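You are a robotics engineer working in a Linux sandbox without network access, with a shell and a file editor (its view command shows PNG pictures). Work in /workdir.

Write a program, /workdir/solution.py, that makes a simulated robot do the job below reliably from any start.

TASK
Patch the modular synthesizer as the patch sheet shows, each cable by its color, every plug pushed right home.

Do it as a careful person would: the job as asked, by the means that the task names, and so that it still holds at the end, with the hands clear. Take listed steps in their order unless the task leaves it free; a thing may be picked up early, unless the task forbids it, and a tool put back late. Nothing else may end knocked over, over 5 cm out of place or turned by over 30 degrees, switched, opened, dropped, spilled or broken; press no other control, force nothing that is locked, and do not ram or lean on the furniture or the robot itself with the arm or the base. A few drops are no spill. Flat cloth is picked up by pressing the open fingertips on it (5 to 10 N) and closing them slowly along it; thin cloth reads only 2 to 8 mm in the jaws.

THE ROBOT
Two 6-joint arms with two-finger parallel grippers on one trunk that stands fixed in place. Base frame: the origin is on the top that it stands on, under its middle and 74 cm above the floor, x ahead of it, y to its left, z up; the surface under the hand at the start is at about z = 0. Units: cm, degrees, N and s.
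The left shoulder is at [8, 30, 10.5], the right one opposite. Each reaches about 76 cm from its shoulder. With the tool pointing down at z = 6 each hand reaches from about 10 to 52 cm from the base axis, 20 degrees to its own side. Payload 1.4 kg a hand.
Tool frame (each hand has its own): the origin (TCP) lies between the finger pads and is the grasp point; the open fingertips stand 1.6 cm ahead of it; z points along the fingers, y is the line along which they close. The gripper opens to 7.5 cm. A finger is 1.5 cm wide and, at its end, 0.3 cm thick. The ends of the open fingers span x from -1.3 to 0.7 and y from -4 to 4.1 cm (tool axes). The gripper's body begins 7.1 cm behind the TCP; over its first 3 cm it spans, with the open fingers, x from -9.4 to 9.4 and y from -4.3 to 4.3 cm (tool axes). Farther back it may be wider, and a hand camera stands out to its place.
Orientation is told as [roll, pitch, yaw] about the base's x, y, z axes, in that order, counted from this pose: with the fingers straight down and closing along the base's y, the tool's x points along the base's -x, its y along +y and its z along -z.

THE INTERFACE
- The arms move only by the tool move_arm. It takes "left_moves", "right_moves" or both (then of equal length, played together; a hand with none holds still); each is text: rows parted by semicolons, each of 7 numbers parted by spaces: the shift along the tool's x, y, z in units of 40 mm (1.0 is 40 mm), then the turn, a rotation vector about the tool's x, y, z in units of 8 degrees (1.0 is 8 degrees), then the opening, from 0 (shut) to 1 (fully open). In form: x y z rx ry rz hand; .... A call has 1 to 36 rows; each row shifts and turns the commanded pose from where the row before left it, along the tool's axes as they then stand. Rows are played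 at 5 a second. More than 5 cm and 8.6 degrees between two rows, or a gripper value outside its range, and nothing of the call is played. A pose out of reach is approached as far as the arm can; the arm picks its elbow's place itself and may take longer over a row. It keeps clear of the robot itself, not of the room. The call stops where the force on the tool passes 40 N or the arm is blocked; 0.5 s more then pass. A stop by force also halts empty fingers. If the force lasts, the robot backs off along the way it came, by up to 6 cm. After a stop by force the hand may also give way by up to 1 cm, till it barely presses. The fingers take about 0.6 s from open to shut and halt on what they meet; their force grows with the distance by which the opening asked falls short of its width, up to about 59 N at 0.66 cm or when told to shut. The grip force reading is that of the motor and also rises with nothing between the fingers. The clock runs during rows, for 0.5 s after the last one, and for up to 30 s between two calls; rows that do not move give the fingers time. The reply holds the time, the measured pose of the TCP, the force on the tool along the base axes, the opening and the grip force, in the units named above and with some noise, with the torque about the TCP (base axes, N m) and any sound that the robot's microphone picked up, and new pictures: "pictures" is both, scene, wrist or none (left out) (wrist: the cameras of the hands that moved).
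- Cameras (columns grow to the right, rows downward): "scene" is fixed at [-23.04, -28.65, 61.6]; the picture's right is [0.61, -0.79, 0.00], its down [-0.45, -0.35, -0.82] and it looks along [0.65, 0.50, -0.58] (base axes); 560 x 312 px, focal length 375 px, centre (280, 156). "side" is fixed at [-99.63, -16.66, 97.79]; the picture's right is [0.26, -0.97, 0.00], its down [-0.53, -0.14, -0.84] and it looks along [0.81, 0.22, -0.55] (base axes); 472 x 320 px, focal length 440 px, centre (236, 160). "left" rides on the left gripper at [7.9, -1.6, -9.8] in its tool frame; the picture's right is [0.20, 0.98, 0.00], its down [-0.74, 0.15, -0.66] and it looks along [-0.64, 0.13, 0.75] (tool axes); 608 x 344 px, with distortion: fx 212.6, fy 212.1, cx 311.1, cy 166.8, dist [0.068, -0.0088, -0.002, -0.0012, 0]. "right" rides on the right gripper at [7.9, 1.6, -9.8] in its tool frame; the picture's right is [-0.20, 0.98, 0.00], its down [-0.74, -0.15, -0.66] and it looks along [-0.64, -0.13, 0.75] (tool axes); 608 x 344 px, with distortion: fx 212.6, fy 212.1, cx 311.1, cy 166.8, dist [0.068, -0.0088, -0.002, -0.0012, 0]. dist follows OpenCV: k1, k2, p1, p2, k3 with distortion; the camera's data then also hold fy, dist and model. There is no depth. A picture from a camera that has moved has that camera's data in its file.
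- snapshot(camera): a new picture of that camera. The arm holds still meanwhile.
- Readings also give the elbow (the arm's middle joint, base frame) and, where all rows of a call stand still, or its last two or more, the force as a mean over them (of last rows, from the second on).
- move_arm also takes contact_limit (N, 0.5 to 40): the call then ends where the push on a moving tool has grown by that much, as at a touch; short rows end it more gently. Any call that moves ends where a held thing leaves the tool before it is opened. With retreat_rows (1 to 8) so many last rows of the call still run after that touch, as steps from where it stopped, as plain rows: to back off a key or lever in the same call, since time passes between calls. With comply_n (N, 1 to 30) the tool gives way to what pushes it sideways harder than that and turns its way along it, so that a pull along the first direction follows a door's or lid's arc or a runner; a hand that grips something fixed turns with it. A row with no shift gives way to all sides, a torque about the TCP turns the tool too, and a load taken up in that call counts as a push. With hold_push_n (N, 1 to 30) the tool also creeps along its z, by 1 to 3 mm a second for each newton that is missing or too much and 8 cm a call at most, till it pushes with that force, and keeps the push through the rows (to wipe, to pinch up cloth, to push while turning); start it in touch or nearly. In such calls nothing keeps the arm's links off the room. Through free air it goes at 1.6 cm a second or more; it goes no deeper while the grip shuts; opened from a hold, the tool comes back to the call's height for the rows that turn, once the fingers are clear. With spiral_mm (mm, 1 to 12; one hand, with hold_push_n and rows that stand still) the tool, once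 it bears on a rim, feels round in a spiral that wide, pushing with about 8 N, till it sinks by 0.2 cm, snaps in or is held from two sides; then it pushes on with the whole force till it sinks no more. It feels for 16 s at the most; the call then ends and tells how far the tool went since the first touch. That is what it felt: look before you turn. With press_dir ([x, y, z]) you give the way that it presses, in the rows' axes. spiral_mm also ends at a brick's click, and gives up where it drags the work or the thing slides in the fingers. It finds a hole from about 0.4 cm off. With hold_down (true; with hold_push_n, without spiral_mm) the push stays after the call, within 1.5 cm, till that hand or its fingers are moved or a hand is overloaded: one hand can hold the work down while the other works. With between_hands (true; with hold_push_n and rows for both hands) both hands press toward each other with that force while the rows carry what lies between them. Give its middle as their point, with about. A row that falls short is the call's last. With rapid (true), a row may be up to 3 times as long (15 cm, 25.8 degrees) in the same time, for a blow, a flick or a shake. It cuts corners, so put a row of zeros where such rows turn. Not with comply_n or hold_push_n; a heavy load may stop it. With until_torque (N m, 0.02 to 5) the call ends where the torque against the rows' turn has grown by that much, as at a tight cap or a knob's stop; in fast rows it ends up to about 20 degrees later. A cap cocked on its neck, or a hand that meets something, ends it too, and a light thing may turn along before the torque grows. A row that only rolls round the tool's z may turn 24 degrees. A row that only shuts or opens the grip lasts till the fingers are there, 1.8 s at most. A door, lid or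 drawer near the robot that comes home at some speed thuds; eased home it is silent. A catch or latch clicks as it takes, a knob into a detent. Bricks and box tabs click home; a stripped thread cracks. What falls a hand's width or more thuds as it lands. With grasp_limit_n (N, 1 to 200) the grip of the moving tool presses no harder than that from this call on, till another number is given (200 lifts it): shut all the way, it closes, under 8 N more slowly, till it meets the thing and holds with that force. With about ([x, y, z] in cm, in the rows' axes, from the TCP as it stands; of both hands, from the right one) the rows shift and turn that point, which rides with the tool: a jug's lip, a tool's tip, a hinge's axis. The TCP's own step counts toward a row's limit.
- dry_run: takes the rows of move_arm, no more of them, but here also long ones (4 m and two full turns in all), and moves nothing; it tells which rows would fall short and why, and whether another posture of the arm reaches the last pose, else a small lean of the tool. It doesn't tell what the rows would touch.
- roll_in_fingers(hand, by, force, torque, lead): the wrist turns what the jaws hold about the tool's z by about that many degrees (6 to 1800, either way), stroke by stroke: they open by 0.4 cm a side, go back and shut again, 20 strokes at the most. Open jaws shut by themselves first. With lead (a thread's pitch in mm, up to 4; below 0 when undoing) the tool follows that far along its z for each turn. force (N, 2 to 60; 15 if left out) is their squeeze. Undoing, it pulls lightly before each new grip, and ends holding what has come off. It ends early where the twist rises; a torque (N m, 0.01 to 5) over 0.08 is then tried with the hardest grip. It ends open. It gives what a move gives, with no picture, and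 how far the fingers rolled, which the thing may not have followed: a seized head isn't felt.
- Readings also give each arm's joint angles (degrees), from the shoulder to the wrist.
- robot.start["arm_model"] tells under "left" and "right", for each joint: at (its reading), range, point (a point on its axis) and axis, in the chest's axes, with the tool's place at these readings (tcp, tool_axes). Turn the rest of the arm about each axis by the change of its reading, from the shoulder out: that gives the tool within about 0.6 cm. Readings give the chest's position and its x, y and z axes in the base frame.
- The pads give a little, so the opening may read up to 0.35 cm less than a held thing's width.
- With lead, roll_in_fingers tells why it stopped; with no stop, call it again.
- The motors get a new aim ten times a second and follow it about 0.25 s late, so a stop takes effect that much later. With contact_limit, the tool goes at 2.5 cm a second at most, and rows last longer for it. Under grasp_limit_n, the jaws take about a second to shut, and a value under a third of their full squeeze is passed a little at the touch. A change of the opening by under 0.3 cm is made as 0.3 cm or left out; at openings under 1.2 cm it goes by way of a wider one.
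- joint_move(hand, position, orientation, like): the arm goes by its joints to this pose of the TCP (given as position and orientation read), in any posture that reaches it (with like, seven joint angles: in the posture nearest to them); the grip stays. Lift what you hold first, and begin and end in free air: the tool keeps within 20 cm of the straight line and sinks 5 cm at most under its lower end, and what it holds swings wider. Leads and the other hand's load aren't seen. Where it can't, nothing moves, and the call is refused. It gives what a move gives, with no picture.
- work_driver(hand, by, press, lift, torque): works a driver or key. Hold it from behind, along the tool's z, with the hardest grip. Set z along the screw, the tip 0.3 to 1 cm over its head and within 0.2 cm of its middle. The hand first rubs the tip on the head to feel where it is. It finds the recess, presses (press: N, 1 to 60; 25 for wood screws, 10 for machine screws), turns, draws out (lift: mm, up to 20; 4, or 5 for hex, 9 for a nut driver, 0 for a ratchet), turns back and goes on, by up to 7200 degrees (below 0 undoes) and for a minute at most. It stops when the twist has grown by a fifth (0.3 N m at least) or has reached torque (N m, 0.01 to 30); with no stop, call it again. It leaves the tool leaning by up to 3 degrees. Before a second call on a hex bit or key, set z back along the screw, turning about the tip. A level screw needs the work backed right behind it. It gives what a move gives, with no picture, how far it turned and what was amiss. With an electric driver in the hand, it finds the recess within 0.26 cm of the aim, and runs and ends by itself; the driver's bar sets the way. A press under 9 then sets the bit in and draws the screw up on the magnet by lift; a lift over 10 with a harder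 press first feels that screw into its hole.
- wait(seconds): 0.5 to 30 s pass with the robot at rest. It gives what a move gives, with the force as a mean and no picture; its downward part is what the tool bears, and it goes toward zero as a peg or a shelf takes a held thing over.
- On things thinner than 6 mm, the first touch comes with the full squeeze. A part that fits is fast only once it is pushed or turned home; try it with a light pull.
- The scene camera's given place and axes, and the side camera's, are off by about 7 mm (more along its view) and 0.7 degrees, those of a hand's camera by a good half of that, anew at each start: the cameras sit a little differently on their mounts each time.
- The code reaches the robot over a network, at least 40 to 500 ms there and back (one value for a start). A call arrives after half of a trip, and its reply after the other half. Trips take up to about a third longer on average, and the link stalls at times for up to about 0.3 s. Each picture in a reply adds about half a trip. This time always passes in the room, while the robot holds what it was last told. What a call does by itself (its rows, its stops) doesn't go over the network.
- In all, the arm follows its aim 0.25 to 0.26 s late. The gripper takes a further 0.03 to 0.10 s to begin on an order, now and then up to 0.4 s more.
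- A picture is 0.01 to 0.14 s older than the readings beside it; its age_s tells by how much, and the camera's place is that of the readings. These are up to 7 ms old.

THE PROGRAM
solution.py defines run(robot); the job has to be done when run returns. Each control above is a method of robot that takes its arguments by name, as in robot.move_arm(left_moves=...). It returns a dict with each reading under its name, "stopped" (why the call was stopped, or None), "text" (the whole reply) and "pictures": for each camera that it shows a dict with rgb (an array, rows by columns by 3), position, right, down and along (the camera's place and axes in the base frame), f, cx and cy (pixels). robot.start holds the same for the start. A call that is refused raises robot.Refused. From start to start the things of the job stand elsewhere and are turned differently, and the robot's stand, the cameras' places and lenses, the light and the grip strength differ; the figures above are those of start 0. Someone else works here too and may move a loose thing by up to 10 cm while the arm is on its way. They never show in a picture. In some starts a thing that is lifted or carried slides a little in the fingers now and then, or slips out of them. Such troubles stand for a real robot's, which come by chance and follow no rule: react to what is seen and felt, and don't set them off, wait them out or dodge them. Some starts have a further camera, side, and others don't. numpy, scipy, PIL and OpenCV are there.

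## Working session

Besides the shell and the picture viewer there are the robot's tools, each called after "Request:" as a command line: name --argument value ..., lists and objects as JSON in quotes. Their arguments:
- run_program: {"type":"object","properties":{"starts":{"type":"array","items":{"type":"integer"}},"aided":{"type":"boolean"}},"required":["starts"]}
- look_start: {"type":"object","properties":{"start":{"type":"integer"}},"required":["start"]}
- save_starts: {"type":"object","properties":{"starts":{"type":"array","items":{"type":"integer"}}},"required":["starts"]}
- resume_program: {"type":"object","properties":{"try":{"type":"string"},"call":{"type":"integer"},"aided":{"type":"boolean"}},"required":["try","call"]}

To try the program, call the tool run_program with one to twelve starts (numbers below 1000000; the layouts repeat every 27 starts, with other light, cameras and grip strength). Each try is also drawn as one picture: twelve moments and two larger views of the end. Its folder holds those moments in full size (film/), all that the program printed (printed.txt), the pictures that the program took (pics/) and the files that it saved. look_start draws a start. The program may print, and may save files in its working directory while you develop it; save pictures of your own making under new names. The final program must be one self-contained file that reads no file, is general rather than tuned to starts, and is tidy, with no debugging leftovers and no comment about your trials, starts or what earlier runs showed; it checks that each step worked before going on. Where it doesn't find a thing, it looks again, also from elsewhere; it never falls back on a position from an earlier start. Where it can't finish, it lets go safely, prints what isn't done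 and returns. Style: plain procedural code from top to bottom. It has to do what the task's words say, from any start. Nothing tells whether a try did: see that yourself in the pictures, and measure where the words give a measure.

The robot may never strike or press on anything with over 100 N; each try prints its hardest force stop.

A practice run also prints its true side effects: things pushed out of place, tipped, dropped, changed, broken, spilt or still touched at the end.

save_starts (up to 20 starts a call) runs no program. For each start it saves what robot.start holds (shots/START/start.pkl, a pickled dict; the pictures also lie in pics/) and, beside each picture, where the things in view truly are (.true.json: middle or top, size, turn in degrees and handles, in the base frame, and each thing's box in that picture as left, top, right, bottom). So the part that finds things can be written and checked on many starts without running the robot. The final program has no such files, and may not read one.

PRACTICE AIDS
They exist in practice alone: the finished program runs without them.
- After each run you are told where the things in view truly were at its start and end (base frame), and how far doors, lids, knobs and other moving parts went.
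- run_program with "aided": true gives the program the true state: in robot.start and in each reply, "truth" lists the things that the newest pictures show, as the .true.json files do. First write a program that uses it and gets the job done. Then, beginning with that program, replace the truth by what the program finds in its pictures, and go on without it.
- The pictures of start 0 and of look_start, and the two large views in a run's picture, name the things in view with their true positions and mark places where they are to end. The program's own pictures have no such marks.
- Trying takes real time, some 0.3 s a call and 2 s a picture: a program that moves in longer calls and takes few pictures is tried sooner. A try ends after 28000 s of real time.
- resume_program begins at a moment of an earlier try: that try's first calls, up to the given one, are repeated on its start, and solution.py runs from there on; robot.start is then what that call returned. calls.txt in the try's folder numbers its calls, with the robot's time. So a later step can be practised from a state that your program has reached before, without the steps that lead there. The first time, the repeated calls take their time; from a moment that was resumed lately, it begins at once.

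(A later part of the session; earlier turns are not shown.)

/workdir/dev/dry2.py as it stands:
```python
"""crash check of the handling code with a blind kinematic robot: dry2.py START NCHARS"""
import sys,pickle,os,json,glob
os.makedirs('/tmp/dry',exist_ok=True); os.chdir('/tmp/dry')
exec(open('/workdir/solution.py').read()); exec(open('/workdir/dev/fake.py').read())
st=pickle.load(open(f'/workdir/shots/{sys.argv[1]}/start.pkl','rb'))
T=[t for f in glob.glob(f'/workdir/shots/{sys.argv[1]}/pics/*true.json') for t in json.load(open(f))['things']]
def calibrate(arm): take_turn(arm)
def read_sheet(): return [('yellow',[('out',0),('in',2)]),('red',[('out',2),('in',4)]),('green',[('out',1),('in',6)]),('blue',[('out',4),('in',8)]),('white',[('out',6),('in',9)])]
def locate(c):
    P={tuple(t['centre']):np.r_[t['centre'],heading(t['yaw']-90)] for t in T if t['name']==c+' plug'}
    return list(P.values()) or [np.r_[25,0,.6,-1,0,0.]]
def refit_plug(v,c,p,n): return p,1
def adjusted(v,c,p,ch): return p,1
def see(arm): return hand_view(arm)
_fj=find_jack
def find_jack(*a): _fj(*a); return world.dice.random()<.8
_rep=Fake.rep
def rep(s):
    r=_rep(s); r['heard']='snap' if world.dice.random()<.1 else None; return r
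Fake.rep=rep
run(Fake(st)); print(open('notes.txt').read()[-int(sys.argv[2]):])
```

```bash
cd /workdir && cat src/l_insert.py src/m_sheet.py; cat dev/hooks.py; cat dev/build.py
```

```text
# ---------------------------------------------------------------- inserting plugs

HOVER = 0.8  # the tip's height over the panel from which it is set down
STROKES = (0.35, -0.55, 0.7, -0.85, 1.0, -1.1, 0.6)  # the joints' play and give take up about half a centimetre of each


def tip_of(arm):
    plug = held_plug(arm)
    return plug[:3] + TIP * plug[3:]


def showing_postures(arm, jack, whim):
    """Postures for an arm that holds its plug in front of a jack, and for the other, which sees it close by and half from the side."""
    helper = other(arm)
    along, back, height, swerve, tilt, roll = grid(range(-21, 22, 7), (17, 23), (8, 12), (-30, 0, 30), (30, 50, 70), range(-60, 61, 30))
    spots = on_plane(world.panel, np.column_stack([JACK_UV[jack][0] + along, -back])) + UP * height[:, None]
    R = pointing(azimuth_of(spots - arm.base) + swerve, tilt, roll)
    q = joints_of(arm, spots - R @ arm.held[:3], R)
    cost = 0.15 * np.abs(along) + among_cords(arm, q) + 0.1 * effort(q, arm.q) + 0.02 * np.abs(roll) + world.dice.uniform(0, 1, len(q))
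    own, sign, spin = grid(free_postures(arm, q, standing_rods()), (1, -1), np.arange(0, 360, 30))
    own, face = own.astype(int), np.cross(arm.held[3:], [0, 1, 0])
    outward = np.einsum("nab,nb->na", R[own], 0.64 * face + 0.77 * sign[:, None] * [0, 1, 0])
    elevation = 90 - angle_between(outward, UP)
    looks = sighting(helper, spots[own], 19, azimuth_of(-outward), elevation, spin)[0]
    cost = cost[own] + among_cords(helper, looks) + 0.1 * effort(looks, helper.q) + 0.2 * np.maximum(25 - elevation, 0)
    backdrop = spots[own] - outward * (spots[own, 2:] / np.maximum(outward[:, 2:], 0.25))
    cost += 5 * (in_axes(world.panel, backdrop)[:, 1] > -6) + world.dice.uniform(0, whim, len(cost))
    if tether(arm.colour) is not None:
        cost += 3 * np.maximum((outward * unit(tether(arm.colour) - spots[own])).sum(1), 0)
    fit = np.flatnonzero(joint_room(looks) > 8)
    for index in fit[np.argsort(cost[fit])[:2000]]:
        if clearance(helper, looks[index], helper.width, standing_rods() + arm_rods(arm, q[own[index]])) > 0.5:
            return q[own[index]], looks[index]
    raise RuntimeError("the plug can't be shown to the other hand")


def size_up(arm, jack, whim):
    """Measures how the plug sits in the fingers, which the hand's own camera can't tell, with the other's."""
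    helper = other(arm)
    for attempt, enough in enumerate((0.45, 0.35, 0.25)):
        posture, look = showing_postures(arm, jack, whim + 6 * attempt)
        travel(arm, [posture])
        if arm.width < 0.85:
            raise RuntimeError("the plug has slipped")
        helper.parked, helper.gap = False, 0.3
        travel(helper, [look], picture=True)
        view, (p, R), plug = hand_view(helper), true_pose(arm), held_plug(arm)
        park(helper)
        near = finger_shapes(arm.width, np.sign((view["p"] - p) @ R[:, 1]))
        view["free"] = view["free"] * uncovered(view, [p + shape @ R.T for shape in near])
        face = np.cross(plug[3:], R[:, 1])
        plug, score = adjusted(view, arm.colour, plug, [shifting(0.4 * plug[3:]), shifting(0.4 * face), tilting(0.2 * face)])
        if score > enough:
            hold(arm, plug)
            return
    raise RuntimeError("the plug is not to be seen in the fingers")


def set_down(arm, target, azimuth, rub):
    """Sets the tip down on the panel and maybe rubs it sideways, so that it drops into a hole nearby; tells where it ends."""
    hover = HOVER if rub else 2 * HOVER
    follow(arm, line_to(arm, *upright_pose(arm.held, target + UP * hover, azimuth)), speed=0.3, picture=True)
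    see(arm)
    for _ in range(3):
        tip = tip_of(arm)
        fall = joint_ways(arm, tip)[1]
        miss = target + fall * hover / fall[2] - tip
        if length(miss - fall * miss[2] / fall[2]) > (0.08 if rub else 0.4) or abs(miss[2]) > 0.4:
            nudge(arm, tip, miss)
    sink = tip_of(arm)[2] - target[2] + (0.35 if rub else 0.7)
    steps = [(sink * share, 0, 0.7) for share in np.linspace(0.3, 1, 4 if rub else 7)] + [(sink, 0, 2.5 if rub else 1.5)] * 2
    if rub:
        steps += [(sink, stroke, 2.5) for stroke in STROKES for _ in range(3)] + [(sink, 0, push) for push in (2.5, 5, 6, 6, 6)]
    if not press(arm, tip_of(arm), steps) or arm.width < 0.85:
        raise RuntimeError("the plug has slipped")
    relax(arm, picture=True)
    see(arm)
    return tip_of(arm)


def find_jack(arm, jack, azimuth):
    """Feels for a jack with the tip, along the line of sight, where pictures tell least; tells whether the tip sank in."""
    place = jack_place(jack)
    level = set_down(arm, place + heading(azimuth + 90), azimuth, rub=False)[2] - PANEL_HEIGHT
    for offset in (0, 0.2, -0.2, 0.4, -0.4):
        if abs(level) > 0.8:
            break
        miss = set_down(arm, place + (offset - 0.1) * heading(azimuth) + level * UP, azimuth, rub=True) - place
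        if miss[2] > level - 0.2:
            level = miss[2]
        elif abs(miss @ heading(azimuth + 90)) < 0.35:
            hold(arm, np.r_[place + UP * (TIP + miss[2] - level), -UP])
            return True
    return False


def insert(arm, jack):
    """Brings the tip of the held plug into a jack; returns the hand's azimuth."""
    for attempt in range(3):
        size_up(arm, jack, 6 * attempt)
        azimuths = insertions(arm, arm.held, jack)[0]
        if slant_of(arm.held) > 71 or not len(azimuths):
            take_anew(arm)
            continue
        track_panel()
        azimuth = azimuths[travel(arm, joints_of(arm, *upright_pose(arm.held, jack_place(jack) + UP * 4.5, azimuths)), picture=True)]
        check_held(arm)
        if find_jack(arm, jack, azimuth):
            world.filled[jack] = arm.colour
            world.home.discard(jack)
            return azimuth
        withdraw(arm, 4)
    raise RuntimeError("the plug did not find the jack")


def stand_up(arm, jack, azimuth):
    """Works the pin into the mouth of the jack, then turns the hand up over the lightly held plug, where the arm can push harder."""
    grip(arm, 0, squeeze=LIGHT_SQUEEZE)
    p, R = true_pose(arm)
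    sways = 0.2 * np.sin(np.radians(np.arange(0, 721, 45)))
    most = min(0.9 * strength(arm, true_joints(arm), p), 12)
    bear(arm, p + sways[:, None] * heading(azimuth), R, np.linspace(6, most, len(sways)))
    relax(arm)
    (p, R), pivot = true_pose(arm), pivot_of(arm.held)
    turns = np.linspace(0, angle_between(R[:, 2], -UP) - pushing_slant(arm, jack, np.array([azimuth]))[0][0], 10)
    axes = np.array([turn(heading(azimuth + 90) * angle) @ R for angle in turns])
    bear(arm, p + R @ pivot - axes @ pivot, axes, 4)
    relax(arm)
    p, R = true_pose(arm)
    hold(arm, np.r_[p + R @ pivot - lead_of(arm.held) * UP, -UP])


def push_in(arm, jack):
    """Pushes ever harder, rocking the hand about the pin, until the plug snaps home or the arm can do no more; lets it go."""
    most, place = min(strength(arm, true_joints(arm), jack_place(jack)), FIRM), jack_place(jack)
    grip(arm, 0, squeeze=30)
    for share, rock in ((0.45, 5), (0.7, 3.5), (1, 0)):
        if world.snapped or arm.width < 0.85:
            break
        if rock:
            p, R = true_pose(arm)
            turns = np.array([turn(R[:, 1] * rock * wave) for wave in np.sin(np.radians(np.arange(0, 361, 22.5)))])
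            bear(arm, place + turns @ (p - place), turns @ R, share * most)
        else:
            press(arm, place, [(0.1, 0.1 * (-1) ** (row // 2), most) for row in range(7)])
    relax(arm)
    if not world.snapped and arm.held is not None:
        miss = tip_of(arm) - place
        if length(miss[:2]) > 1.2 or not 0.4 < -miss[2] < 1.5:
            del world.filled[jack]
            raise RuntimeError("the plug is not in the jack")
    grip(arm, 2.6)
    arm.held = None


def pushing_pose(arm, jack, azimuth):
    slant = pushing_slant(arm, jack, np.array([azimuth]))[0][0]
    return upright_pose(held_at(slant), jack_place(jack) - UP * 0.6, azimuth)


def reach_for_standing(jack):
    """Brings open fingers over the plug that stands in a jack; returns the arm and the hand's azimuth."""
    options = [(cost + world.dice.uniform(0, 1.5), arm.side, azimuth) for arm in ARMS for slant in (24, 36)
               for azimuth, cost in zip(*insertions(arm, held_at(slant), jack))]
    if not options:
        raise RuntimeError("the jack is out of reach")
    _, side, azimuth = min(options)
    arm = LEFT if side == LEFT.side else RIGHT
    take_turn(arm)
    arm.gap = 2.6
    p, R = pushing_pose(arm, jack, azimuth)
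    travel(arm, [joints_of(arm, p + 5 * way_out(R), R)], picture=True)
    see(arm)
    return arm, azimuth


def regrip(arm, jack, azimuth):
    """Takes a plug that stands in its jack from more above, where the arm can push harder."""
    get_in_step(arm)
    follow(arm, line_to(arm, *pushing_pose(arm, jack, azimuth)), speed=0.4, picture=True)
    see(arm)
    reach(arm, *pushing_pose(arm, jack, azimuth))
    grip(arm, 0)
    if 0.85 < arm.width < 1.5:
        return
    if jack in world.doubtful:
        world.last_seen[world.filled.pop(jack)] = jack_place(jack)
    world.doubtful ^= {jack}
    raise RuntimeError("the fingers found no plug in the jack")


def plug_in(colour, jack, whim):
    """Puts a plug of a colour into a jack, unless one stands there, and pushes it until it snaps home."""
    world.snapped = False
    track_panel()
    arm = None if jack in world.filled else fetch(colour, jack, whim)
    if arm:
        azimuth = insert(arm, jack)
        stand_up(arm, jack, azimuth)
        push_in(arm, jack)
    else:
        arm, azimuth = reach_for_standing(jack)
    for _ in range(2):
        if not world.snapped:
            regrip(arm, jack, azimuth)
            push_in(arm, jack)
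    world.last_seen[colour] = on_plane(world.panel, (JACK_UV[jack][0], -15)) * [1, 1, 0]
    withdraw(arm, 5)
    if not (world.snapped or jack in world.home):
        raise RuntimeError("the plug did not snap home")


def back_off(arm, jack):
    """After a mishap, the hand lays down what it holds, or else lets it go, and rises."""
    if arm.held is not None and arm.width > 0.5 and jack not in world.filled:
        with suppress(RuntimeError):
            withdraw(arm, 4)
            take_turn(arm)
            lay_down(arm, {arm.name: insertion_costs(arm, jack) for arm in ARMS})
            return
    if arm.held is not None:
        world.last_seen[arm.colour], arm.held = true_pose(arm)[0] * [1, 1, 0], None
    get_in_step(arm)
    relax(arm)
    grip(arm, max(arm.gap, 2.6))
    if among_cords(arm, true_joints(arm)) > 0:
        with suppress(RuntimeError):
            withdraw(arm, 5)


def connect(colour, jack):
    """Tries several times to get a plug home in a jack; tells whether it did."""
    for attempt in range(6):
        try:
            plug_in(colour, jack, whim=0.6 * attempt)
            return True
        except RuntimeError:
            for arm in (arm for arm in ARMS if not arm.parked):
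                back_off(arm, jack)
        if world.snapped:
            return True
    return False


def emptied():
    """Those of the filled jacks that two looks from above show empty, with nothing of their plug's colour over them."""
    middle, views, jacks = on_plane(world.panel, (0, -2)), [], []
    for _ in range(3):
        views.append(look_at(handiest(middle), middle, (32, 38), (50, 65), views))
    for jack, colour in world.filled.items():
        body = jack_place(jack) + UP * np.linspace(0.5, 2.5, 5)[:, None]
        open_in = [view for view in views if "marks" in view and length(view["marks"][0] - JACK_UV[jack]).min() < 0.1]
        if len(open_in) > 1 and max(sample(tint(view, colour), project(view, body)).mean() for view in open_in) < 0.3:
            jacks.append(jack)
    return jacks


# ---------------------------------------------------------------- the patch sheet
# The sheet leans behind the synthesizer. It shows the panel with a dot on each jack in use, and a list of the cables below.

LIST_UV = np.array([(-17.0, -8.5 - 1.6 * line) for line in range(5)])


def sheet_plane(back, yaw):
    axes = world.room[1] @ about_axis(2, yaw) @ about_axis(0, 60)
    return on_plane(world.room, (0, back)) - UP * PANEL_HEIGHT + axes[:, 1] * 21.2, axes


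def coloured_spots(view, plane, spots):
    """For each colour, which of some spots of the sheet has it; None unless that is clear."""
    def colours(uv):
        return sample(np.float32(view["rgb"]), project(view, on_plane(plane, uv)))

    paper = np.percentile(colours(np.column_stack(grid(np.arange(-14, 15), np.arange(-15, -8, 0.7)))), 80, axis=0)
    inks = colours(spots[:, None] + 0.2 * heading(np.arange(0, 360, 60))[:, :2]).mean(1) / (paper + 1)
    hue, saturation, value = cv2.cvtColor(np.float32(inks)[None], cv2.COLOR_RGB2HSV)[0].T
    scores = {colour: saturation * np.minimum(3 * value, 1) * (1 - (((hue - own + 180) % 360 - 180) / 36) ** 2) for colour, own in HUES.items()}
    scores["white"] = 1.5 * (inks.min(1) - 0.55)
    best = {colour: int(np.argmax(score)) for colour, score in scores.items()}
    clear = all(np.sort(score)[-1] > 0.15 + max(np.sort(score)[-2], 0.05) for score in scores.values())
    return best if clear and len(set(best.values())) == len(COLOURS) else None


def patch_shown(view):
    """The cables' colours and their two jacks, in the order of the sheet's list, or None."""
    planes = [sheet_plane(back, yaw) for back in (6, 9, 12) for yaw in (-7, 0, 7)]
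    _, shift, plane = max(((*best_shift(view, plane, 10.0), plane) for plane in planes), key=lambda match: match[0])
    plane = on_plane(plane, shift), plane[1]
    view = register(view, plane, (6, 2))
    if view is None:
        return None
    rows = {row: coloured_spots(view, plane, np.array([JACK_UV[row, column] for column in range(10)])) for row in ROW_V}
    lines = coloured_spots(view, plane, LIST_UV)
    if not (lines and all(rows.values())):
        return None
    return [(colour, [(row, rows[row][colour]) for row in ROW_V]) for colour in sorted(lines, key=lines.get)]


def read_sheet():
    middle, views = on_plane(sheet_plane(10, 0), (0, -4)), []
    for arm in 3 * handiest(middle):
        with suppress(RuntimeError):
            views.append(look_at([arm], middle, (32, 38), (10, 25, 40), views, facing=[azimuth_of(world.room[1][:, 1])]))
            for view in [views[-1], *map(snapshot, world.fixed_cameras if len(views) > 2 else ())]:
                patch = patch_shown(view)
                if patch:
                    return patch
    raise RuntimeError("the patch sheet could not be read")

# ======== hooks
def _truth(colour):
    T=world.reply.get('truth') or []
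    T=T.get('things',[]) if isinstance(T,dict) else T
    return [(t['centre'],t['yaw'],t.get('tilt')) for t in T if t['name']==colour+' plug']
def _short(x):
    if isinstance(x,SimpleNamespace) and hasattr(x,'slant'): return f'<{x.arm.name} s{x.slant:.0f} t{angle_between(x.R[:,2],-UP):.0f} c{x.cost:.1f} {x.plug}>'
    if isinstance(x,SimpleNamespace): return getattr(x,'name',None) or f'<{x.arm.name} {x.slant:.0f} c{x.cost:.1f} {x.plug}>'
    if isinstance(x,dict): return ('view'+('+' if 'marks' in x else '-')) if 'rgb' in x else 'dict'
    if isinstance(x,(list,tuple)): return '['+' '.join(_short(y) for y in x[:6])+']'
    if isinstance(x,(float,np.floating)): return f'{x:.2f}'
    if isinstance(x,np.ndarray) and x.size>12: return f'array{x.shape}'
    return str(x)
def _hook(name,extra=None):
    if name not in globals(): return
    f=globals()[name]
    def g(*a,**k):
        try: r=f(*a,**k)
        except RuntimeError as e: note(name,_short(a),'RAISED',e); raise
        note(name,_short(a),'->',_short(r),*(extra(r,*a,**k) if extra else ())); return r
    globals()[name]=g
def _sum(): return dict(state=world.state.copy(),filled=dict(world.filled))
def _k_see(r,arm): keep('see',arm=arm.name,p=r['p'],R=r['R'],marks='marks' in r,held=arm.held,width=arm.width,pose=true_pose(arm),**_sum()); return ()
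_see0=see
def see(arm):
    before=hand_camera(arm); r=_see0(arm); _k_see(r,arm)
    note('   see',arm.name,len(r['marks'][0]) if 'marks' in r else '-',r['p']-before['p'],f"{length(turn_of(r['R']@before['R'].T)):.2f}"); return r
for _n in ('calibrate','choose_grasp','find_plugs','insert','plug_in','connect','push_in','regrip','rake','read_sheet','seat_depth','back_off','park','refind_panel'): _hook(_n)
_hook('locate',lambda r,c,*k:(_truth(c),))
_hook('lay_down',lambda r,a,*k:(world.last_seen[a.colour],_truth(a.colour)))
_hook('take',lambda r,g,c:(g.arm.held,g.arm.width))
_hook('check_held',lambda r,a:(a.held,_truth(a.colour)))
def _rel(a,t):
    d=unit(true_pose(a)[1][:,2]*[1,1,0]); j=min(JACK_UV,key=lambda j:length(jack_place(j)-t)); m=tip_of(a)-jack_place(j); return np.array([m@d,m@np.cross(UP,d),m[2]])
_hook('set_down',lambda r,a,t,*k,**kk:('rel',_rel(a,t),_tilt(a).split(' ht')[0],[x for x in _truth(a.colour) if length(np.array(x[0])-t)<7]))
_hook('refit_plug'); _hook('find_jack'); _hook('panel_near',lambda r,v,p:(r-p if r is not None else '',)); _hook('emptied'); _hook('close_on',lambda r,a,*k:(a.held,a.width,_tilt(a)))
_size0,_adjusted0,_LASTFIT=size_up,adjusted,[0,0,0,0]
def adjusted(view,*a):
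    r=_adjusted0(view,*a); _LASTFIT[:]=r,view,a[1],a[2]
    if len(a[2])==3 and view['name']!=_HOLDER[0].name if _HOLDER[0] else False: _sized(_HOLDER[0])
    return r
_HOLDER=[None]
def size_up(arm,*a):
    _HOLDER[0]=arm
    try: return _size0(arm,*a)
    except RuntimeError as e: note('size_up RAISED',e); raise
    finally: _HOLDER[0]=None
def _sized(arm):
    (fit,score),view,plug,changes=_LASTFIT; T=_truth(arm.colour); t=min(T,key=lambda t:length(np.array(t[0])-fit[:3])) if T else None; p,R=true_pose(arm)
    keep('watched',n=_ncalls(),view={k:view[k] for k in('name','p','R','lens')},own=np.packbits(view['free']),pose=(p,R),width=arm.width,plug=plug,changes=changes,fit=fit,score=score,truth=t,colour=arm.colour,arm=arm.name,balance=dict(world.balance),**_sum())
    face=np.cross(plug[3:],R[:,1]); d=fit[:3]-plug[:3]
    note('   watched',f'{score:.2f} slant {slant_of(np.r_[0,0,0,plug[3:]@R]):.0f}->{slant_of(np.r_[0,0,0,fit[3:]@R]):.1f} along {d@plug[3:]:.2f} face {d@face:.2f} tilt {angle_between(fit[3:],-UP):.0f}/{t[2] if t else 0}')
_SNAPS={}
def _ncalls(): return sum(1 for e in _LOG if e[0]=='call')+_BASE[0]
def _plain(x):
    if x is LEFT or x is RIGHT: return ('arm',x.name)
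    if isinstance(x,(list,tuple)) and any(isinstance(y,dict) for y in x): return None
    return x if not isinstance(x,SimpleNamespace) else None
def _snapper(name):
    if name not in globals(): return
    f=globals()[name]
    def g(*a,**k):
        w={n:v for n,v in vars(world).items() if n not in('robot','reply')}; w['search_views']=[]
        _SNAPS.setdefault(_ncalls(),_pk.dumps((name,[_plain(x) for x in a],w,vars(LEFT),vars(RIGHT)))); note('>>',name,_short(a)); return f(*a,**k)
    globals()[name]=g
for _n in ('connect','plug_in','insert','inspect'): _snapper(_n)
_dump0=dump
def dump(): _dump0(); _pk.dump(_SNAPS,open('snaps.pkl','wb'))
def restore(robot,run_name,call):
    name,a,w,l,r=_pk.loads(_pk.load(open(f'/workdir/runs/{run_name}/snaps.pkl','rb'))[call])
    vars(world).update(w); vars(LEFT).update(l); vars(RIGHT).update(r); world.robot=robot; world.reply=dict(robot.start,pictures={}); _BASE[0]=call; note('RESUMED',call)
    if 'clock' in robot.start: take_reply(world.reply)
    else: take_reply(robot.wait(seconds=0.5))
    return [(LEFT if x[1]=='left' else RIGHT) if isinstance(x,tuple) and x[0]=='arm' else x for x in a]
def _tilt(arm):
    p,R=true_pose(arm); T=_truth(arm.colour)
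    if not T: return ''
    c,y,t=min(T,key=lambda t:length(np.array(t[0])-p)); d=np.radians(y-90-azimuth_of(np.cross(R[:,1],UP)))
    way=np.r_[heading(y-90)[:2]*math.sin(math.radians(t)),-math.cos(math.radians(t))]@R
    return f"z{c[2]} al{t*np.cos(d):.0f} sd{t*np.sin(d):.0f} ht{angle_between(R[:,2],-UP):.0f} slant{math.degrees(math.atan2(way[0],way[2])):.0f}/{math.degrees(math.atan2(arm.held[3],arm.held[5])) if arm.held is not None else 0:.0f} w{arm.width} F{world.reply[arm.name+'_contact_force'][2]:.0f} g{world.reply[arm.name+'_grip_force']:.0f}"
def _brief(name):
    f=globals()[name]
    def g(arm,*a,**k):
        b=_tilt(arm)
        try: r=f(arm,*a,**k)
        except RuntimeError as e: note('##',name,b,'RAISED',e); raise
        note('##',name,b,'=>',_tilt(arm)); return r
    globals()[name]=g
for _n in ('bear','take_anew','push_in','regrip'): _brief(_n)
import sys,glob
parts=[open(f).read() for f in sorted(glob.glob('/workdir/src/[a-y]_*.py'))]
main=sys.argv[1] if len(sys.argv)>1 else 'final'
if main=='final': txt=''.join(parts)+open('/workdir/src/z_run.py').read()
else: txt=''.join(parts)+open(main).read()+open('/workdir/dev/wrap.py').read()+''.join(open(f).read() for f in sys.argv[2:])
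open('/workdir/solution.py','w').write(txt.rstrip()+'\n'); compile(txt,'s','exec'); print(len(txt.split('\n')),'lines')
```

```bash
cd /workdir && timeout 500 python3 dev/dry2.py 19 600
```

```text
cpu 13 calls 356
2]
[339 t670] check_held [right] -> None [-0.21  0.    1.08  0.82 -0.    0.57] []
[340 t670] heard snap
[342 t675] set_down [right [ 57.38 -22.53   5.  ] 26.00] -> [ 56.14 -22.68   2.05] rel [-1.14  1.44 -2.95]  []
[342 t675] find_jack [right [in 9] 26.00] -> False
[342 t675] insert [right [in 9]] -> 26.00
[344 t681] ## bear  => 
[346 t685] ## bear  => 
[350 t688] push_in [right [in 9]] -> None
[350 t688] ## push_in  => 
[351 t690] plug_in [white [in 9]] -> None
[351 t690] connect [white [in 9]] -> True
[354 t704] emptied [] -> []
[355 t711] park [right] -> None
[356 t712] park [left] -> None
```

Request:
run_program --starts '[41,42,37,19,20,21,22,23,24,25,26,27]' --aided true

```text
start 41: the program ran to its end; ended at 1481 s after 552 calls; force stops 1, the hardest at 52 N; side effects: none; picture: runs/039_start41/film.png
truly, at the start (base frame, cm): yellow patch cable middle [31.5, 11.0, 0.3]; yellow plug middle [25.7, 1.3, 0.6], turned -21.0 degrees; yellow plug middle [29.2, -0.1, 0.6], turned -21.0 degrees; red patch cable middle [9.7, 2.7, 0.3]; red plug middle [4.9, -7.5, 0.6], turned -16.0 degrees; red plug middle [8.6, -8.5, 0.6], turned -16.0 degrees; green patch cable middle [24.3, -14.8, 0.3]; green plug middle [11.5, -14.2, 0.6], turned -84.0 degrees; green plug middle [11.9, -18.0, 0.6], turned -84.0 degrees; blue patch cable middle [73.5, -37.4, 0.3]; blue plug middle [69.7, -48.1, 0.6], turned -9.0 degrees; blue plug middle [73.5, -48.7, 0.6], turned -9.0 degrees; white patch cable middle [57.6, -37.7, 0.3]; white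 plug middle [46.2, -36.6, 0.6], turned -83.0 degrees; white plug middle [46.7, -40.4, 0.6], turned -83.0 degrees; modular synthesizer middle [48.9, -16.7, 3.2], turned -43.0 degrees
truly, at the end (base frame, cm): yellow patch cable middle [39.9, -3.9, 8.8]; red patch cable middle [44.3, -8.7, 8.7]; green patch cable middle [47.6, -15.3, 9.3]; green plug middle [52.9, -21.0, 6.2], turned 136.0 degrees; green plug middle [36.2, -10.6, 6.2], turned -63.0 degrees; blue patch cable middle [55.0, -22.4, 7.6]; blue plug middle [58.4, -26.2, 6.2], turned -76.0 degrees; white patch cable middle [59.9, -21.8, 9.1]; white plug middle [50.2, -23.8, 6.2], turned -96.0 degrees; white plug middle [61.0, -28.7, 6.2], turned 0.0 degrees
cpu 63 calls 552

start 42: the program ran to its end; ended at 1241 s after 453 calls; force stops 0; side effects: none; picture: runs/039_start42/film.png
truly, at the start (base frame, cm): yellow patch cable middle [24.0, -15.4, 0.3]; yellow plug middle [14.0, -20.7, 0.6], turned -52.0 degrees; yellow plug middle [16.4, -23.7, 0.6], turned -52.0 degrees; red patch cable middle [16.7, -4.1, 0.3]; red plug middle [5.9, -7.5, 0.6], turned -63.0 degrees; red plug middle [7.7, -10.9, 0.6], turned -63.0 degrees; green patch cable middle [27.1, 17.0, 0.3]; green plug middle [16.9, 9.2, 0.6], turned -44.0 degrees; blue patch cable middle [73.1, -46.4, 0.3]; blue plug middle [61.8, -46.2, 0.6], turned -81.0 degrees; blue plug middle [62.3, -49.9, 0.6], turned -81.0 degrees; white patch cable middle [57.7, -35.7, 0.3]; white plug middle [48.2, -42.1, 0.6], turned -42.0 degrees; white plug middle [51.0, -44.7, 0.6], turned -42.0 degrees; modular synthesizer middle [47.1, -14.6, 3.2], turned -48.0 degrees; patch sheet middle [62.4, -4.1, 13.3], turned -43.0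 degrees
truly, at the end (base frame, cm): yellow patch cable middle [37.1, -9.7, 7.0]; yellow plug middle [40.5, -7.9, 6.2], turned -103.0 degrees; yellow plug middle [32.6, -4.8, 6.2], turned -48.0 degrees; red patch cable middle [40.3, -13.1, 7.2]; red plug middle [45.6, -13.5, 6.2], turned 143.0 degrees; red plug middle [37.6, -10.5, 6.3], turned -44.0 degrees; green patch cable middle [46.5, -8.8, 9.5]; green plug middle [50.7, -19.2, 6.2], turned -109.0 degrees; green plug middle [35.0, -7.5, 6.2], turned -49.0 degrees; blue patch cable middle [53.4, -15.9, 10.9]; blue plug middle [42.7, -16.1, 6.2], turned -57.0 degrees; blue plug middle [55.8, -24.8, 6.2], turned -22.0 degrees; white patch cable middle [57.5, -20.8, 13.0]; white plug middle [47.8, -21.8, 6.2], turned -71.0 degrees; white plug middle [58.2, -27.5, 6.2], turned -40.0 degrees
cpu 57 calls 453

start 37: the program ran to its end; ended at 1877 s after 604 calls; force stops 1, the hardest at 40 N; side effects: none; picture: runs/039_start37/film.png
truly, at the start (base frame, cm): yellow patch cable middle [32.4, -13.0, 0.4]; yellow plug middle [22.1, -16.4, 0.6], turned -65.0 degrees; yellow plug middle [23.7, -19.9, 0.6], turned -65.0 degrees; red patch cable middle [34.7, 15.8, 0.3]; red plug middle [23.8, 12.8, 0.6], turned -65.0 degrees; red plug middle [25.4, 9.4, 0.6], turned -65.0 degrees; green patch cable middle [40.1, -4.8, 0.3]; green plug middle [27.9, -8.5, 0.6], turned -65.0 degrees; green plug middle [29.5, -11.9, 0.6], turned -65.0 degrees; blue patch cable middle [35.3, -57.0, 0.6]; blue plug middle [24.0, -59.1, 0.6], turned -63.0 degrees; blue plug middle [25.7, -62.5, 0.6], turned -63.0 degrees; white patch cable middle [43.0, -57.1, 0.3]; white plug middle [33.8, -50.5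, 0.6], turned -117.0 degrees; white plug middle [32.1, -53.9, 0.6], turned -117.0 degrees; modular synthesizer middle [45.4, -29.0, 3.2], turned -91.0 degrees
truly, at the end (base frame, cm): yellow patch cable middle [48.4, -13.9, 9.3]; red patch cable middle [44.6, -19.0, 8.3]; green patch cable middle [42.5, -20.5, 8.8]; blue patch cable middle [42.4, -32.2, 8.0]; white patch cable middle [45.2, -37.0, 11.5]; white plug middle [44.7, -46.0, 6.2], turned 82.0 degrees
cpu 68 calls 604

start 19: the program ran to its end; ended at 101 s after 27 calls; force stops 0; side effects: none; picture: runs/039_start19/film.png
truly, at the start (base frame, cm): yellow patch cable middle [25.1, 1.7, 0.4]; yellow plug middle [21.5, -9.0, 0.6], turned -31.0 degrees; red patch cable middle [8.9, 3.5, 0.3]; green patch cable middle [24.6, 8.7, 0.3]; blue patch cable middle [67.7, -42.3, 0.3]; blue plug middle [56.7, -45.3, 0.6], turned -65.0 degrees; blue plug middle [58.3, -48.7, 0.6], turned -65.0 degrees; white patch cable middle [52.3, -35.2, 0.3]; white plug middle [41.1, -37.2, 0.6], turned -70.0 degrees; white plug middle [42.4, -40.8, 0.6], turned -70.0 degrees; modular synthesizer middle [46.8, -10.6, 3.2], turned -49.0 degrees; patch sheet middle [59.8, 1.6, 13.3], turned -45.0 degrees
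truly, at the end (base frame, cm): yellow patch cable middle [25.1, 1.7, 0.4]; yellow plug middle [21.5, -9.0, 0.6], turned -31.0 degrees; red patch cable middle [8.9, 3.5, 0.3]; green patch cable middle [24.6, 8.7, 0.3]; blue patch cable middle [67.7, -42.3, 0.3]; blue plug middle [56.7, -45.3, 0.6], turned -65.0 degrees; blue plug middle [58.3, -48.7, 0.6], turned -65.0 degrees; white patch cable middle [52.3, -35.2, 0.3]; white plug middle [41.1, -37.2, 0.6], turned -70.0 degrees; white plug middle [42.4, -40.8, 0.6], turned -70.0 degrees; patch sheet middle [59.8, 1.6, 13.3], turned -45.0 degrees; modular synthesizer middle [46.8, -10.6, 3.2], turned -49.0 degrees
Nothing is patched: the patch sheet could not be read.
cpu 6 calls 27

start 20: the program ran to its end; ended at 1284 s after 466 calls; force stops 0; side effects: none; picture: runs/039_start20/film.png
truly, at the start (base frame, cm): yellow patch cable middle [33.6, -14.4, 0.3]; yellow plug middle [24.4, -14.8, 0.6], turned -107.0 degrees; yellow plug middle [23.2, -18.4, 0.6], turned -107.0 degrees; red patch cable middle [41.8, 17.5, 0.3]; red plug middle [30.9, 14.6, 0.6], turned -65.0 degrees; red plug middle [32.5, 11.1, 0.6], turned -65.0 degrees; green patch cable middle [36.8, -5.5, 0.3]; green plug middle [24.3, -3.0, 0.6], turned -96.0 degrees; green plug middle [24.0, -6.8, 0.6], turned -96.0 degrees; blue patch cable middle [32.9, -59.2, 0.3]; blue plug middle [22.8, -54.3, 0.6], turned -107.0 degrees; blue plug middle [21.7, -57.7, 0.6], turned -104.0 degrees; white patch cable middle [42.6, -62.3, 0.3]; white plug middle [33.2, -55.9, 0.6], turned -116.0 degrees; white plug middle [31.7, -59.4, 0.6], turned -115.0 degrees; modular synthesizer middle [48.2, -28.3, 3.2], turned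 -87.0 degrees
truly, at the end (base frame, cm): yellow patch cable middle [42.9, -12.8, 7.2]; yellow plug middle [47.4, -18.9, 6.2], turned -61.0 degrees; yellow plug middle [43.1, -11.6, 6.2], turned -66.0 degrees; red patch cable middle [45.3, -23.4, 7.9]; red plug middle [47.8, -26.5, 6.2], turned 60.0 degrees; red plug middle [43.5, -19.1, 6.2], turned -69.0 degrees; green patch cable middle [51.7, -23.1, 9.3]; green plug middle [48.2, -34.1, 6.2], turned -128.0 degrees; green plug middle [43.3, -15.1, 6.2], turned -81.0 degrees; blue patch cable middle [52.6, -33.5, 11.3]; blue plug middle [43.9, -26.7, 6.2], turned -95.0 degrees; blue plug middle [48.6, -41.7, 6.2], turned -91.0 degrees; white patch cable middle [53.0, -39.7, 12.1]; white plug middle [44.3, -34.3, 6.2], turned -100.0 degrees; white plug middle [48.8, -45.3, 6.2], turned -92.0 degrees
cpu 53 calls 466

start 21: the program ran to its end; ended at 1419 s after 514 calls; force stops 0; side effects: none; picture: runs/039_start21/film.png
truly, at the start (base frame, cm): yellow patch cable middle [31.0, 23.6, 0.3]; yellow plug middle [19.8, 22.1, 0.6], turned -73.0 degrees; yellow plug middle [20.9, 18.4, 0.6], turned -73.0 degrees; red patch cable middle [50.4, 48.4, 0.4]; red plug middle [40.4, 53.8, 0.6], turned -109.0 degrees; red plug middle [39.3, 50.1, 0.6], turned -109.0 degrees; green patch cable middle [40.0, 44.9, 0.3]; green plug middle [28.6, 39.2, 0.6], turned -55.0 degrees; green plug middle [30.8, 36.1, 0.6], turned -55.0 degrees; blue patch cable middle [33.2, -23.3, 0.3]; blue plug middle [22.3, -19.2, 0.6], turned -84.0 degrees; blue plug middle [22.7, -23.0, 0.6], turned -84.0 degrees; white patch cable middle [51.3, -20.7, 0.3]; white plug middle [40.1, -19.2, 0.6], turned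 -88.0 degrees; white plug middle [40.2, -23.0, 0.6], turned -88.0 degrees; modular synthesizer middle [48.9, 5.0, 3.2], turned -88.0 degrees
truly, at the end (base frame, cm): yellow patch cable middle [51.4, 21.6, 9.5]; yellow plug middle [43.9, 21.8, 6.2], turned -93.0 degrees; yellow plug middle [48.1, 14.3, 6.2], turned -104.0 degrees; red patch cable middle [46.9, 12.9, 8.1]; red plug middle [48.4, 6.7, 6.2], turned 92.0 degrees; green patch cable middle [46.8, 11.9, 9.3]; green plug middle [48.7, -0.8, 6.2], turned -70.0 degrees; blue patch cable middle [49.1, -1.9, 8.3]; blue plug middle [48.9, -8.5, 6.2], turned -105.0 degrees; blue plug middle [44.5, 6.6, 6.2], turned -54.0 degrees; white patch cable middle [48.3, -6.8, 9.1]; white plug middle [49.1, -12.0, 6.2], turned -67.0 degrees; white plug middle [44.8, -1.0, 6.3], turned -53.0 degrees
cpu 62 calls 514

start 22: the program ran to its end; ended at 1623 s after 591 calls; force stops 0; side effects: none; picture: runs/039_start22/film.png
truly, at the start (base frame, cm): yellow patch cable middle [30.3, -11.9, 2.1]; yellow plug middle [19.8, -8.9, 0.6], turned -73.0 degrees; yellow plug middle [20.9, -12.5, 0.6], turned -72.0 degrees; red patch cable middle [20.7, 19.1, 0.3]; red plug middle [9.5, 17.7, 0.6], turned -73.0 degrees; red plug middle [10.6, 14.1, 0.6], turned -73.0 degrees; green patch cable middle [21.4, 5.0, 0.3]; green plug middle [11.9, -3.6, 0.6], turned -39.0 degrees; green plug middle [14.8, -6.0, 0.6], turned -39.0 degrees; blue patch cable middle [64.2, -24.2, 0.3]; blue plug middle [57.6, -33.5, 0.6], turned -22.0 degrees; blue plug middle [61.1, -35.0, 0.6], turned -22.0 degrees; white patch cable middle [54.2, -31.7, 0.3]; white plug middle [45.2, -38.5, 0.6], turned -46.0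 degrees; white plug middle [47.9, -41.2, 0.6], turned -46.0 degrees; modular synthesizer middle [40.4, -9.1, 3.2], turned -45.0 degrees
truly, at the end (base frame, cm): yellow patch cable middle [33.7, -1.7, 7.7]; yellow plug middle [33.5, -2.7, 6.2], turned -151.0 degrees; yellow plug middle [25.4, -0.1, 6.2], turned -35.0 degrees; red patch cable middle [16.7, -14.4, 0.6]; red plug middle [4.5, -15.2, 0.9], turned -101.0 degrees; red plug middle [20.6, -2.8, 0.6], turned 152.0 degrees; green patch cable middle [32.4, -5.6, 7.8]; green plug middle [27.9, -2.6, 6.2], turned -36.0 degrees; green plug middle [44.2, -13.5, 6.2], turned 79.0 degrees; blue patch cable middle [46.8, -10.1, 11.2]; blue plug middle [36.1, -10.9, 6.3], turned -57.0 degrees; blue plug middle [49.6, -18.9, 6.2], turned -36.0 degrees; white patch cable middle [44.1, -18.6, 7.1]; white plug middle [52.2, -21.4, 6.2], turned -88.0 degrees; white plug middle [41.5, -16.3, 6.2], turned -59.0 degrees
Not done: the red plug in output 1 of the OSCILLATOR.
Not done: the red plug in input 1 of the FILTER.
cpu 90 calls 591

start 23: the program ran to its end; ended at 1527 s after 540 calls; force stops 2, the hardest at 40 N; side effects: none; picture: runs/039_start23/film.png
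truly, at the start (base frame, cm): yellow patch cable middle [47.8, 30.9, 0.3]; yellow plug middle [38.9, 37.1, 0.6], turned -126.0 degrees; yellow plug middle [36.6, 34.0, 0.6], turned -126.0 degrees; red patch cable middle [74.3, 45.9, 0.3]; red plug middle [64.9, 52.2, 0.6], turned -114.0 degrees; red plug middle [63.3, 48.7, 0.6], turned -114.0 degrees; green patch cable middle [55.8, 31.1, 0.3]; green plug middle [50.6, 41.0, 0.6], turned -170.0 degrees; green plug middle [46.9, 40.3, 0.6], turned -170.0 degrees; blue patch cable middle [11.5, -0.6, 0.3]; blue plug middle [11.0, 10.6, 0.6], turned -165.0 degrees; blue plug middle [7.3, 10.0, 0.6], turned -167.0 degrees; white patch cable middle [17.9, -9.4, 0.4]; white plug middle [16.6, 2.1, 0.6], turned -163.0 degrees; white plug middle [11.9, 0.3, 0.7], turned -160.0 degrees; patch sheet middle [53.1, -4.5, 13.3], turned -135.0 degrees
truly, at the end (base frame, cm): yellow patch cable middle [47.3, 22.4, 6.4]; yellow plug middle [50.9, 23.6, 6.2], turned -70.0 degrees; yellow plug middle [48.1, 15.5, 6.2], turned -75.0 degrees; red patch cable middle [46.7, 19.2, 8.4]; red plug middle [42.6, 10.3, 6.2], turned -155.0 degrees; red plug middle [45.4, 18.3, 6.2], turned -111.0 degrees; green patch cable middle [43.9, 17.4, 7.3]; green plug middle [48.3, 21.1, 6.2], turned -103.0 degrees; green plug middle [37.2, 5.0, 6.2], turned -109.0 degrees; blue patch cable middle [38.0, 8.6, 8.6]; blue plug middle [39.9, 13.1, 6.2], turned -114.0 degrees; blue plug middle [31.7, -0.3, 6.3], turned 80.0 degrees; white patch cable middle [30.8, 5.3, 7.2]; white plug middle [29.1, -2.8, 6.2], turned 170.0 degrees; white plug middle [34.5, 7.8, 6.2], turned 171.0 degrees
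cpu 68 calls 540

start 24: the program ran to its end; ended at 2452 s after 946 calls; force stops 0; side effects: none; picture: runs/039_start24/film.png
truly, at the start (base frame, cm): yellow patch cable middle [40.1, 25.6, 3.5]; yellow plug middle [35.8, 35.2, 0.6], turned -143.0 degrees; yellow plug middle [32.8, 32.9, 0.6], turned -143.0 degrees; red patch cable middle [67.9, 48.5, 0.3]; red plug middle [58.3, 54.4, 0.6], turned -112.0 degrees; red plug middle [56.8, 50.9, 0.6], turned -112.0 degrees; green patch cable middle [57.4, 33.8, 0.3]; green plug middle [54.6, 46.3, 0.6], turned -159.0 degrees; green plug middle [51.1, 44.9, 0.6], turned -159.0 degrees; blue patch cable middle [16.1, -11.9, 0.3]; blue plug middle [8.6, -2.8, 0.6], turned -133.0 degrees; blue plug middle [6.8, -6.4, 0.6], turned -137.0 degrees; white patch cable middle [20.1, -10.8, 0.5]; white plug middle [16.2, -0.2, 0.6], turned -154.0 degrees; white plug middle [13.4, -1.8, 0.6], turned -150.0 degrees; patch sheet middle [50.9, -4.5, 13.3], turned -136.0 degrees
truly, at the end (base frame, cm): yellow patch cable middle [52.1, 19.1, 8.3]; yellow plug middle [47.4, 26.2, 6.2], turned -128.0 degrees; yellow plug middle [45.1, 17.9, 6.2], turned -79.0 degrees; red patch cable middle [42.3, 21.2, 7.1]; red plug middle [39.9, 12.4, 6.2], turned -144.0 degrees; red plug middle [42.2, 20.6, 6.2], turned -99.0 degrees; green patch cable middle [47.2, 29.2, 4.3]; green plug middle [44.9, 23.5, 6.2], turned -104.0 degrees; green plug middle [31.9, 31.5, 0.6], turned 65.0 degrees; blue patch cable middle [33.2, 11.2, 7.0]; blue plug middle [37.1, 15.0, 6.2], turned -100.0 degrees; blue plug middle [29.7, 1.2, 6.2], turned 22.0 degrees; white patch cable middle [34.8, 1.3, 10.5]; white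 plug middle [27.2, -1.5, 6.2], turned 48.0 degrees; white plug middle [31.9, 9.4, 6.3], turned 49.0 degrees
Not done: the green plug in input 1 of the ENVELOPE.
cpu 118 calls 946

start 25: the program ran to its end; ended at 5840 s after 1448 calls; force stops 0; side effects: none; picture: runs/039_start25/film.png
truly, at the start (base frame, cm): yellow patch cable middle [33.0, -9.1, 0.3]; yellow plug middle [22.0, -11.6, 0.6], turned -70.0 degrees; yellow plug middle [23.3, -15.1, 0.6], turned -70.0 degrees; red patch cable middle [36.1, 15.8, 0.3]; green patch cable middle [39.5, 0.1, 0.3]; green plug middle [26.9, 2.3, 0.6], turned -91.0 degrees; green plug middle [26.8, -1.5, 0.6], turned -91.0 degrees; blue patch cable middle [33.9, -58.6, 0.3]; blue plug middle [22.4, -59.9, 0.6], turned -61.0 degrees; blue plug middle [24.2, -63.3, 0.6], turned -61.0 degrees; white patch cable middle [43.3, -54.4, 0.3]; white plug middle [33.2, -49.2, 0.6], turned -108.0 degrees; white plug middle [32.1, -52.8, 0.6], turned -108.0 degrees; modular synthesizer middle [45.7, -29.8, 3.2], turned -88.0 degrees; patch sheet middle [63.9, -33.3, 13.3], turned -93.0 degrees
truly, at the end (base frame, cm): yellow patch cable middle [48.2, -13.9, 9.4]; yellow plug middle [45.0, -20.4, 6.2], turned -90.0 degrees; yellow plug middle [40.9, -13.0, 6.2], turned -99.0 degrees; red patch cable middle [47.7, -24.5, 8.1]; red plug middle [45.2, -28.1, 6.2], turned 78.0 degrees; red plug middle [41.1, -20.6, 6.2], turned -86.0 degrees; green patch cable middle [43.2, -22.0, 8.8]; green plug middle [41.0, -16.6, 6.2], turned -48.0 degrees; green plug middle [45.5, -35.6, 6.2], turned 27.0 degrees; blue patch cable middle [41.7, -34.0, 7.1]; blue plug middle [45.7, -43.2, 6.2], turned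 -131.0 degrees; blue plug middle [41.4, -28.2, 6.2], turned -72.0 degrees; white patch cable middle [42.0, -34.8, 8.2]; white plug middle [41.6, -35.8, 6.2], turned -83.0 degrees; white plug middle [48.0, -45.8, 7.0], turned 170.0 degrees
Not done: the white plug in input 2 of the AMPLIFIER.
cpu 325 calls 1448

start 26: the program ran to its end; ended at 8896 s after 2660 calls; force stops 0; side effects: md white a is still touched; md white b is still touched; picture: runs/039_start26/film.png
truly, at the start (base frame, cm): yellow patch cable middle [26.2, -3.4, 0.3]; yellow plug middle [23.0, -10.1, 0.6], turned -64.0 degrees; yellow plug middle [24.6, -13.6, 0.6], turned -64.0 degrees; red patch cable middle [17.3, 21.4, 0.4]; red plug middle [7.3, 16.0, 0.6], turned -53.0 degrees; red plug middle [9.6, 13.1, 0.6], turned -50.0 degrees; green patch cable middle [23.3, 20.3, 0.3]; green plug middle [17.8, 8.8, 0.6], turned -17.0 degrees; green plug middle [21.5, 7.6, 0.6], turned -17.0 degrees; blue patch cable middle [75.2, -29.4, 0.3]; blue plug middle [67.0, -37.2, 0.6], turned -37.0 degrees; blue plug middle [70.0, -39.5, 0.6], turned -37.0 degrees; white patch cable middle [51.1, -31.0, 0.3]; white plug middle [42.6, -33.1, 0.6], turned -11.0 degrees; white plug middle [46.3, -33.8, 0.6], turned -11.0 degrees; modular synthesizer middle [46.2, -12.0, 3.2], turned -44.0 degrees
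truly, at the end (base frame, cm): yellow patch cable middle [40.6, -7.8, 6.6]; yellow plug middle [44.6, -11.0, 6.2], turned -69.0 degrees; yellow plug middle [36.0, -12.3, 1.4], turned -112.0 degrees; red patch cable middle [18.2, -34.0, 1.2]; red plug middle [13.4, -32.9, 0.9], turned -25.0 degrees; red plug middle [16.8, -31.3, 0.6], turned 77.0 degrees; green patch cable middle [23.0, -31.6, 0.7]; green plug middle [29.8, -32.6, 0.8], turned 122.0 degrees; green plug middle [22.8, -22.4, 0.7], turned 50.0 degrees; blue patch cable middle [28.5, -21.6, 1.2]; blue plug middle [25.9, -15.0, 1.1], turned -145.0 degrees; blue plug middle [34.5, -24.7, 0.6], turned -72.0 degrees; white patch cable middle [12.5, -19.2, 0.4]; white plug middle [11.3, -21.9, 0.8], turned 47.0 degrees; white plug middle [6.4, -18.3, 0.7], turned -48.0 degrees
Not done: the yellow plug in output 1 of the SEQUENCER.
Not done: the red plug in output 1 of the OSCILLATOR.
Not done: the red plug in input 1 of the FILTER.
Not done: the green plug in output 2 of the SEQUENCER.
Not done: the green plug in input 1 of the ENVELOPE.
Not done: the blue plug in output 1 of the FILTER.
Not done: the blue plug in input 1 of the AMPLIFIER.
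Not done: the white plug in output 1 of the ENVELOPE.
Not done: the white plug in input 2 of the AMPLIFIER.
cpu 379 calls 2660

start 27: the program ran to its end; ended at 3601 s after 1362 calls; force stops 0; side effects: none; picture: runs/039_start27/film.png
truly, at the start (base frame, cm): yellow patch cable middle [48.5, 31.9, 0.3]; yellow plug middle [39.9, 37.4, 0.6], turned -134.0 degrees; yellow plug middle [37.3, 34.7, 0.6], turned -134.0 degrees; red patch cable middle [64.0, 45.8, 0.3]; red plug middle [55.4, 53.1, 0.6], turned -120.0 degrees; red plug middle [53.4, 49.8, 0.6], turned -120.0 degrees; green patch cable middle [57.5, 38.7, 0.3]; green plug middle [47.2, 46.2, 0.6], turned -118.0 degrees; green plug middle [45.4, 42.9, 0.6], turned -118.0 degrees; blue patch cable middle [15.9, 3.4, 0.3]; blue plug middle [8.2, 11.8, 0.6], turned -127.0 degrees; white patch cable middle [23.8, 13.5, 0.3]; white plug middle [14.4, 19.9, 0.6], turned -115.0 degrees; white plug middle [12.8, 16.4, 0.6], turned -115.0 degrees; modular synthesizer middle [41.3, 10.8, 3.2], turned -135.0 degrees; patch sheet middle [60.9, 5.6, 13.3], turned -135.0 degrees
truly, at the end (base frame, cm): yellow patch cable middle [46.8, 25.6, 6.2]; yellow plug middle [50.3, 25.8, 6.2], turned -58.0 degrees; yellow plug middle [47.7, 17.7, 6.2], turned -66.0 degrees; red patch cable middle [49.5, 15.0, 10.7]; red plug middle [42.3, 12.3, 6.2], turned -91.0 degrees; red plug middle [44.9, 20.4, 6.2], turned -46.0 degrees; green patch cable middle [43.7, 16.2, 8.4]; green plug middle [36.9, 6.9, 6.2], turned 53.0 degrees; green plug middle [47.7, 23.3, 6.2], turned -116.0 degrees; blue patch cable middle [34.9, 11.6, 8.2]; blue plug middle [39.5, 15.1, 6.2], turned 7.0 degrees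; blue plug middle [31.6, 1.5, 6.2], turned 1.0 degrees; white patch cable middle [34.9, 1.7, 9.5]; white plug middle [34.2, 9.7, 6.2], turned -135.0 degrees; white plug middle [29.0, -1.0, 6.2], turned -152.0 degrees
cpu 168 calls 1362
```

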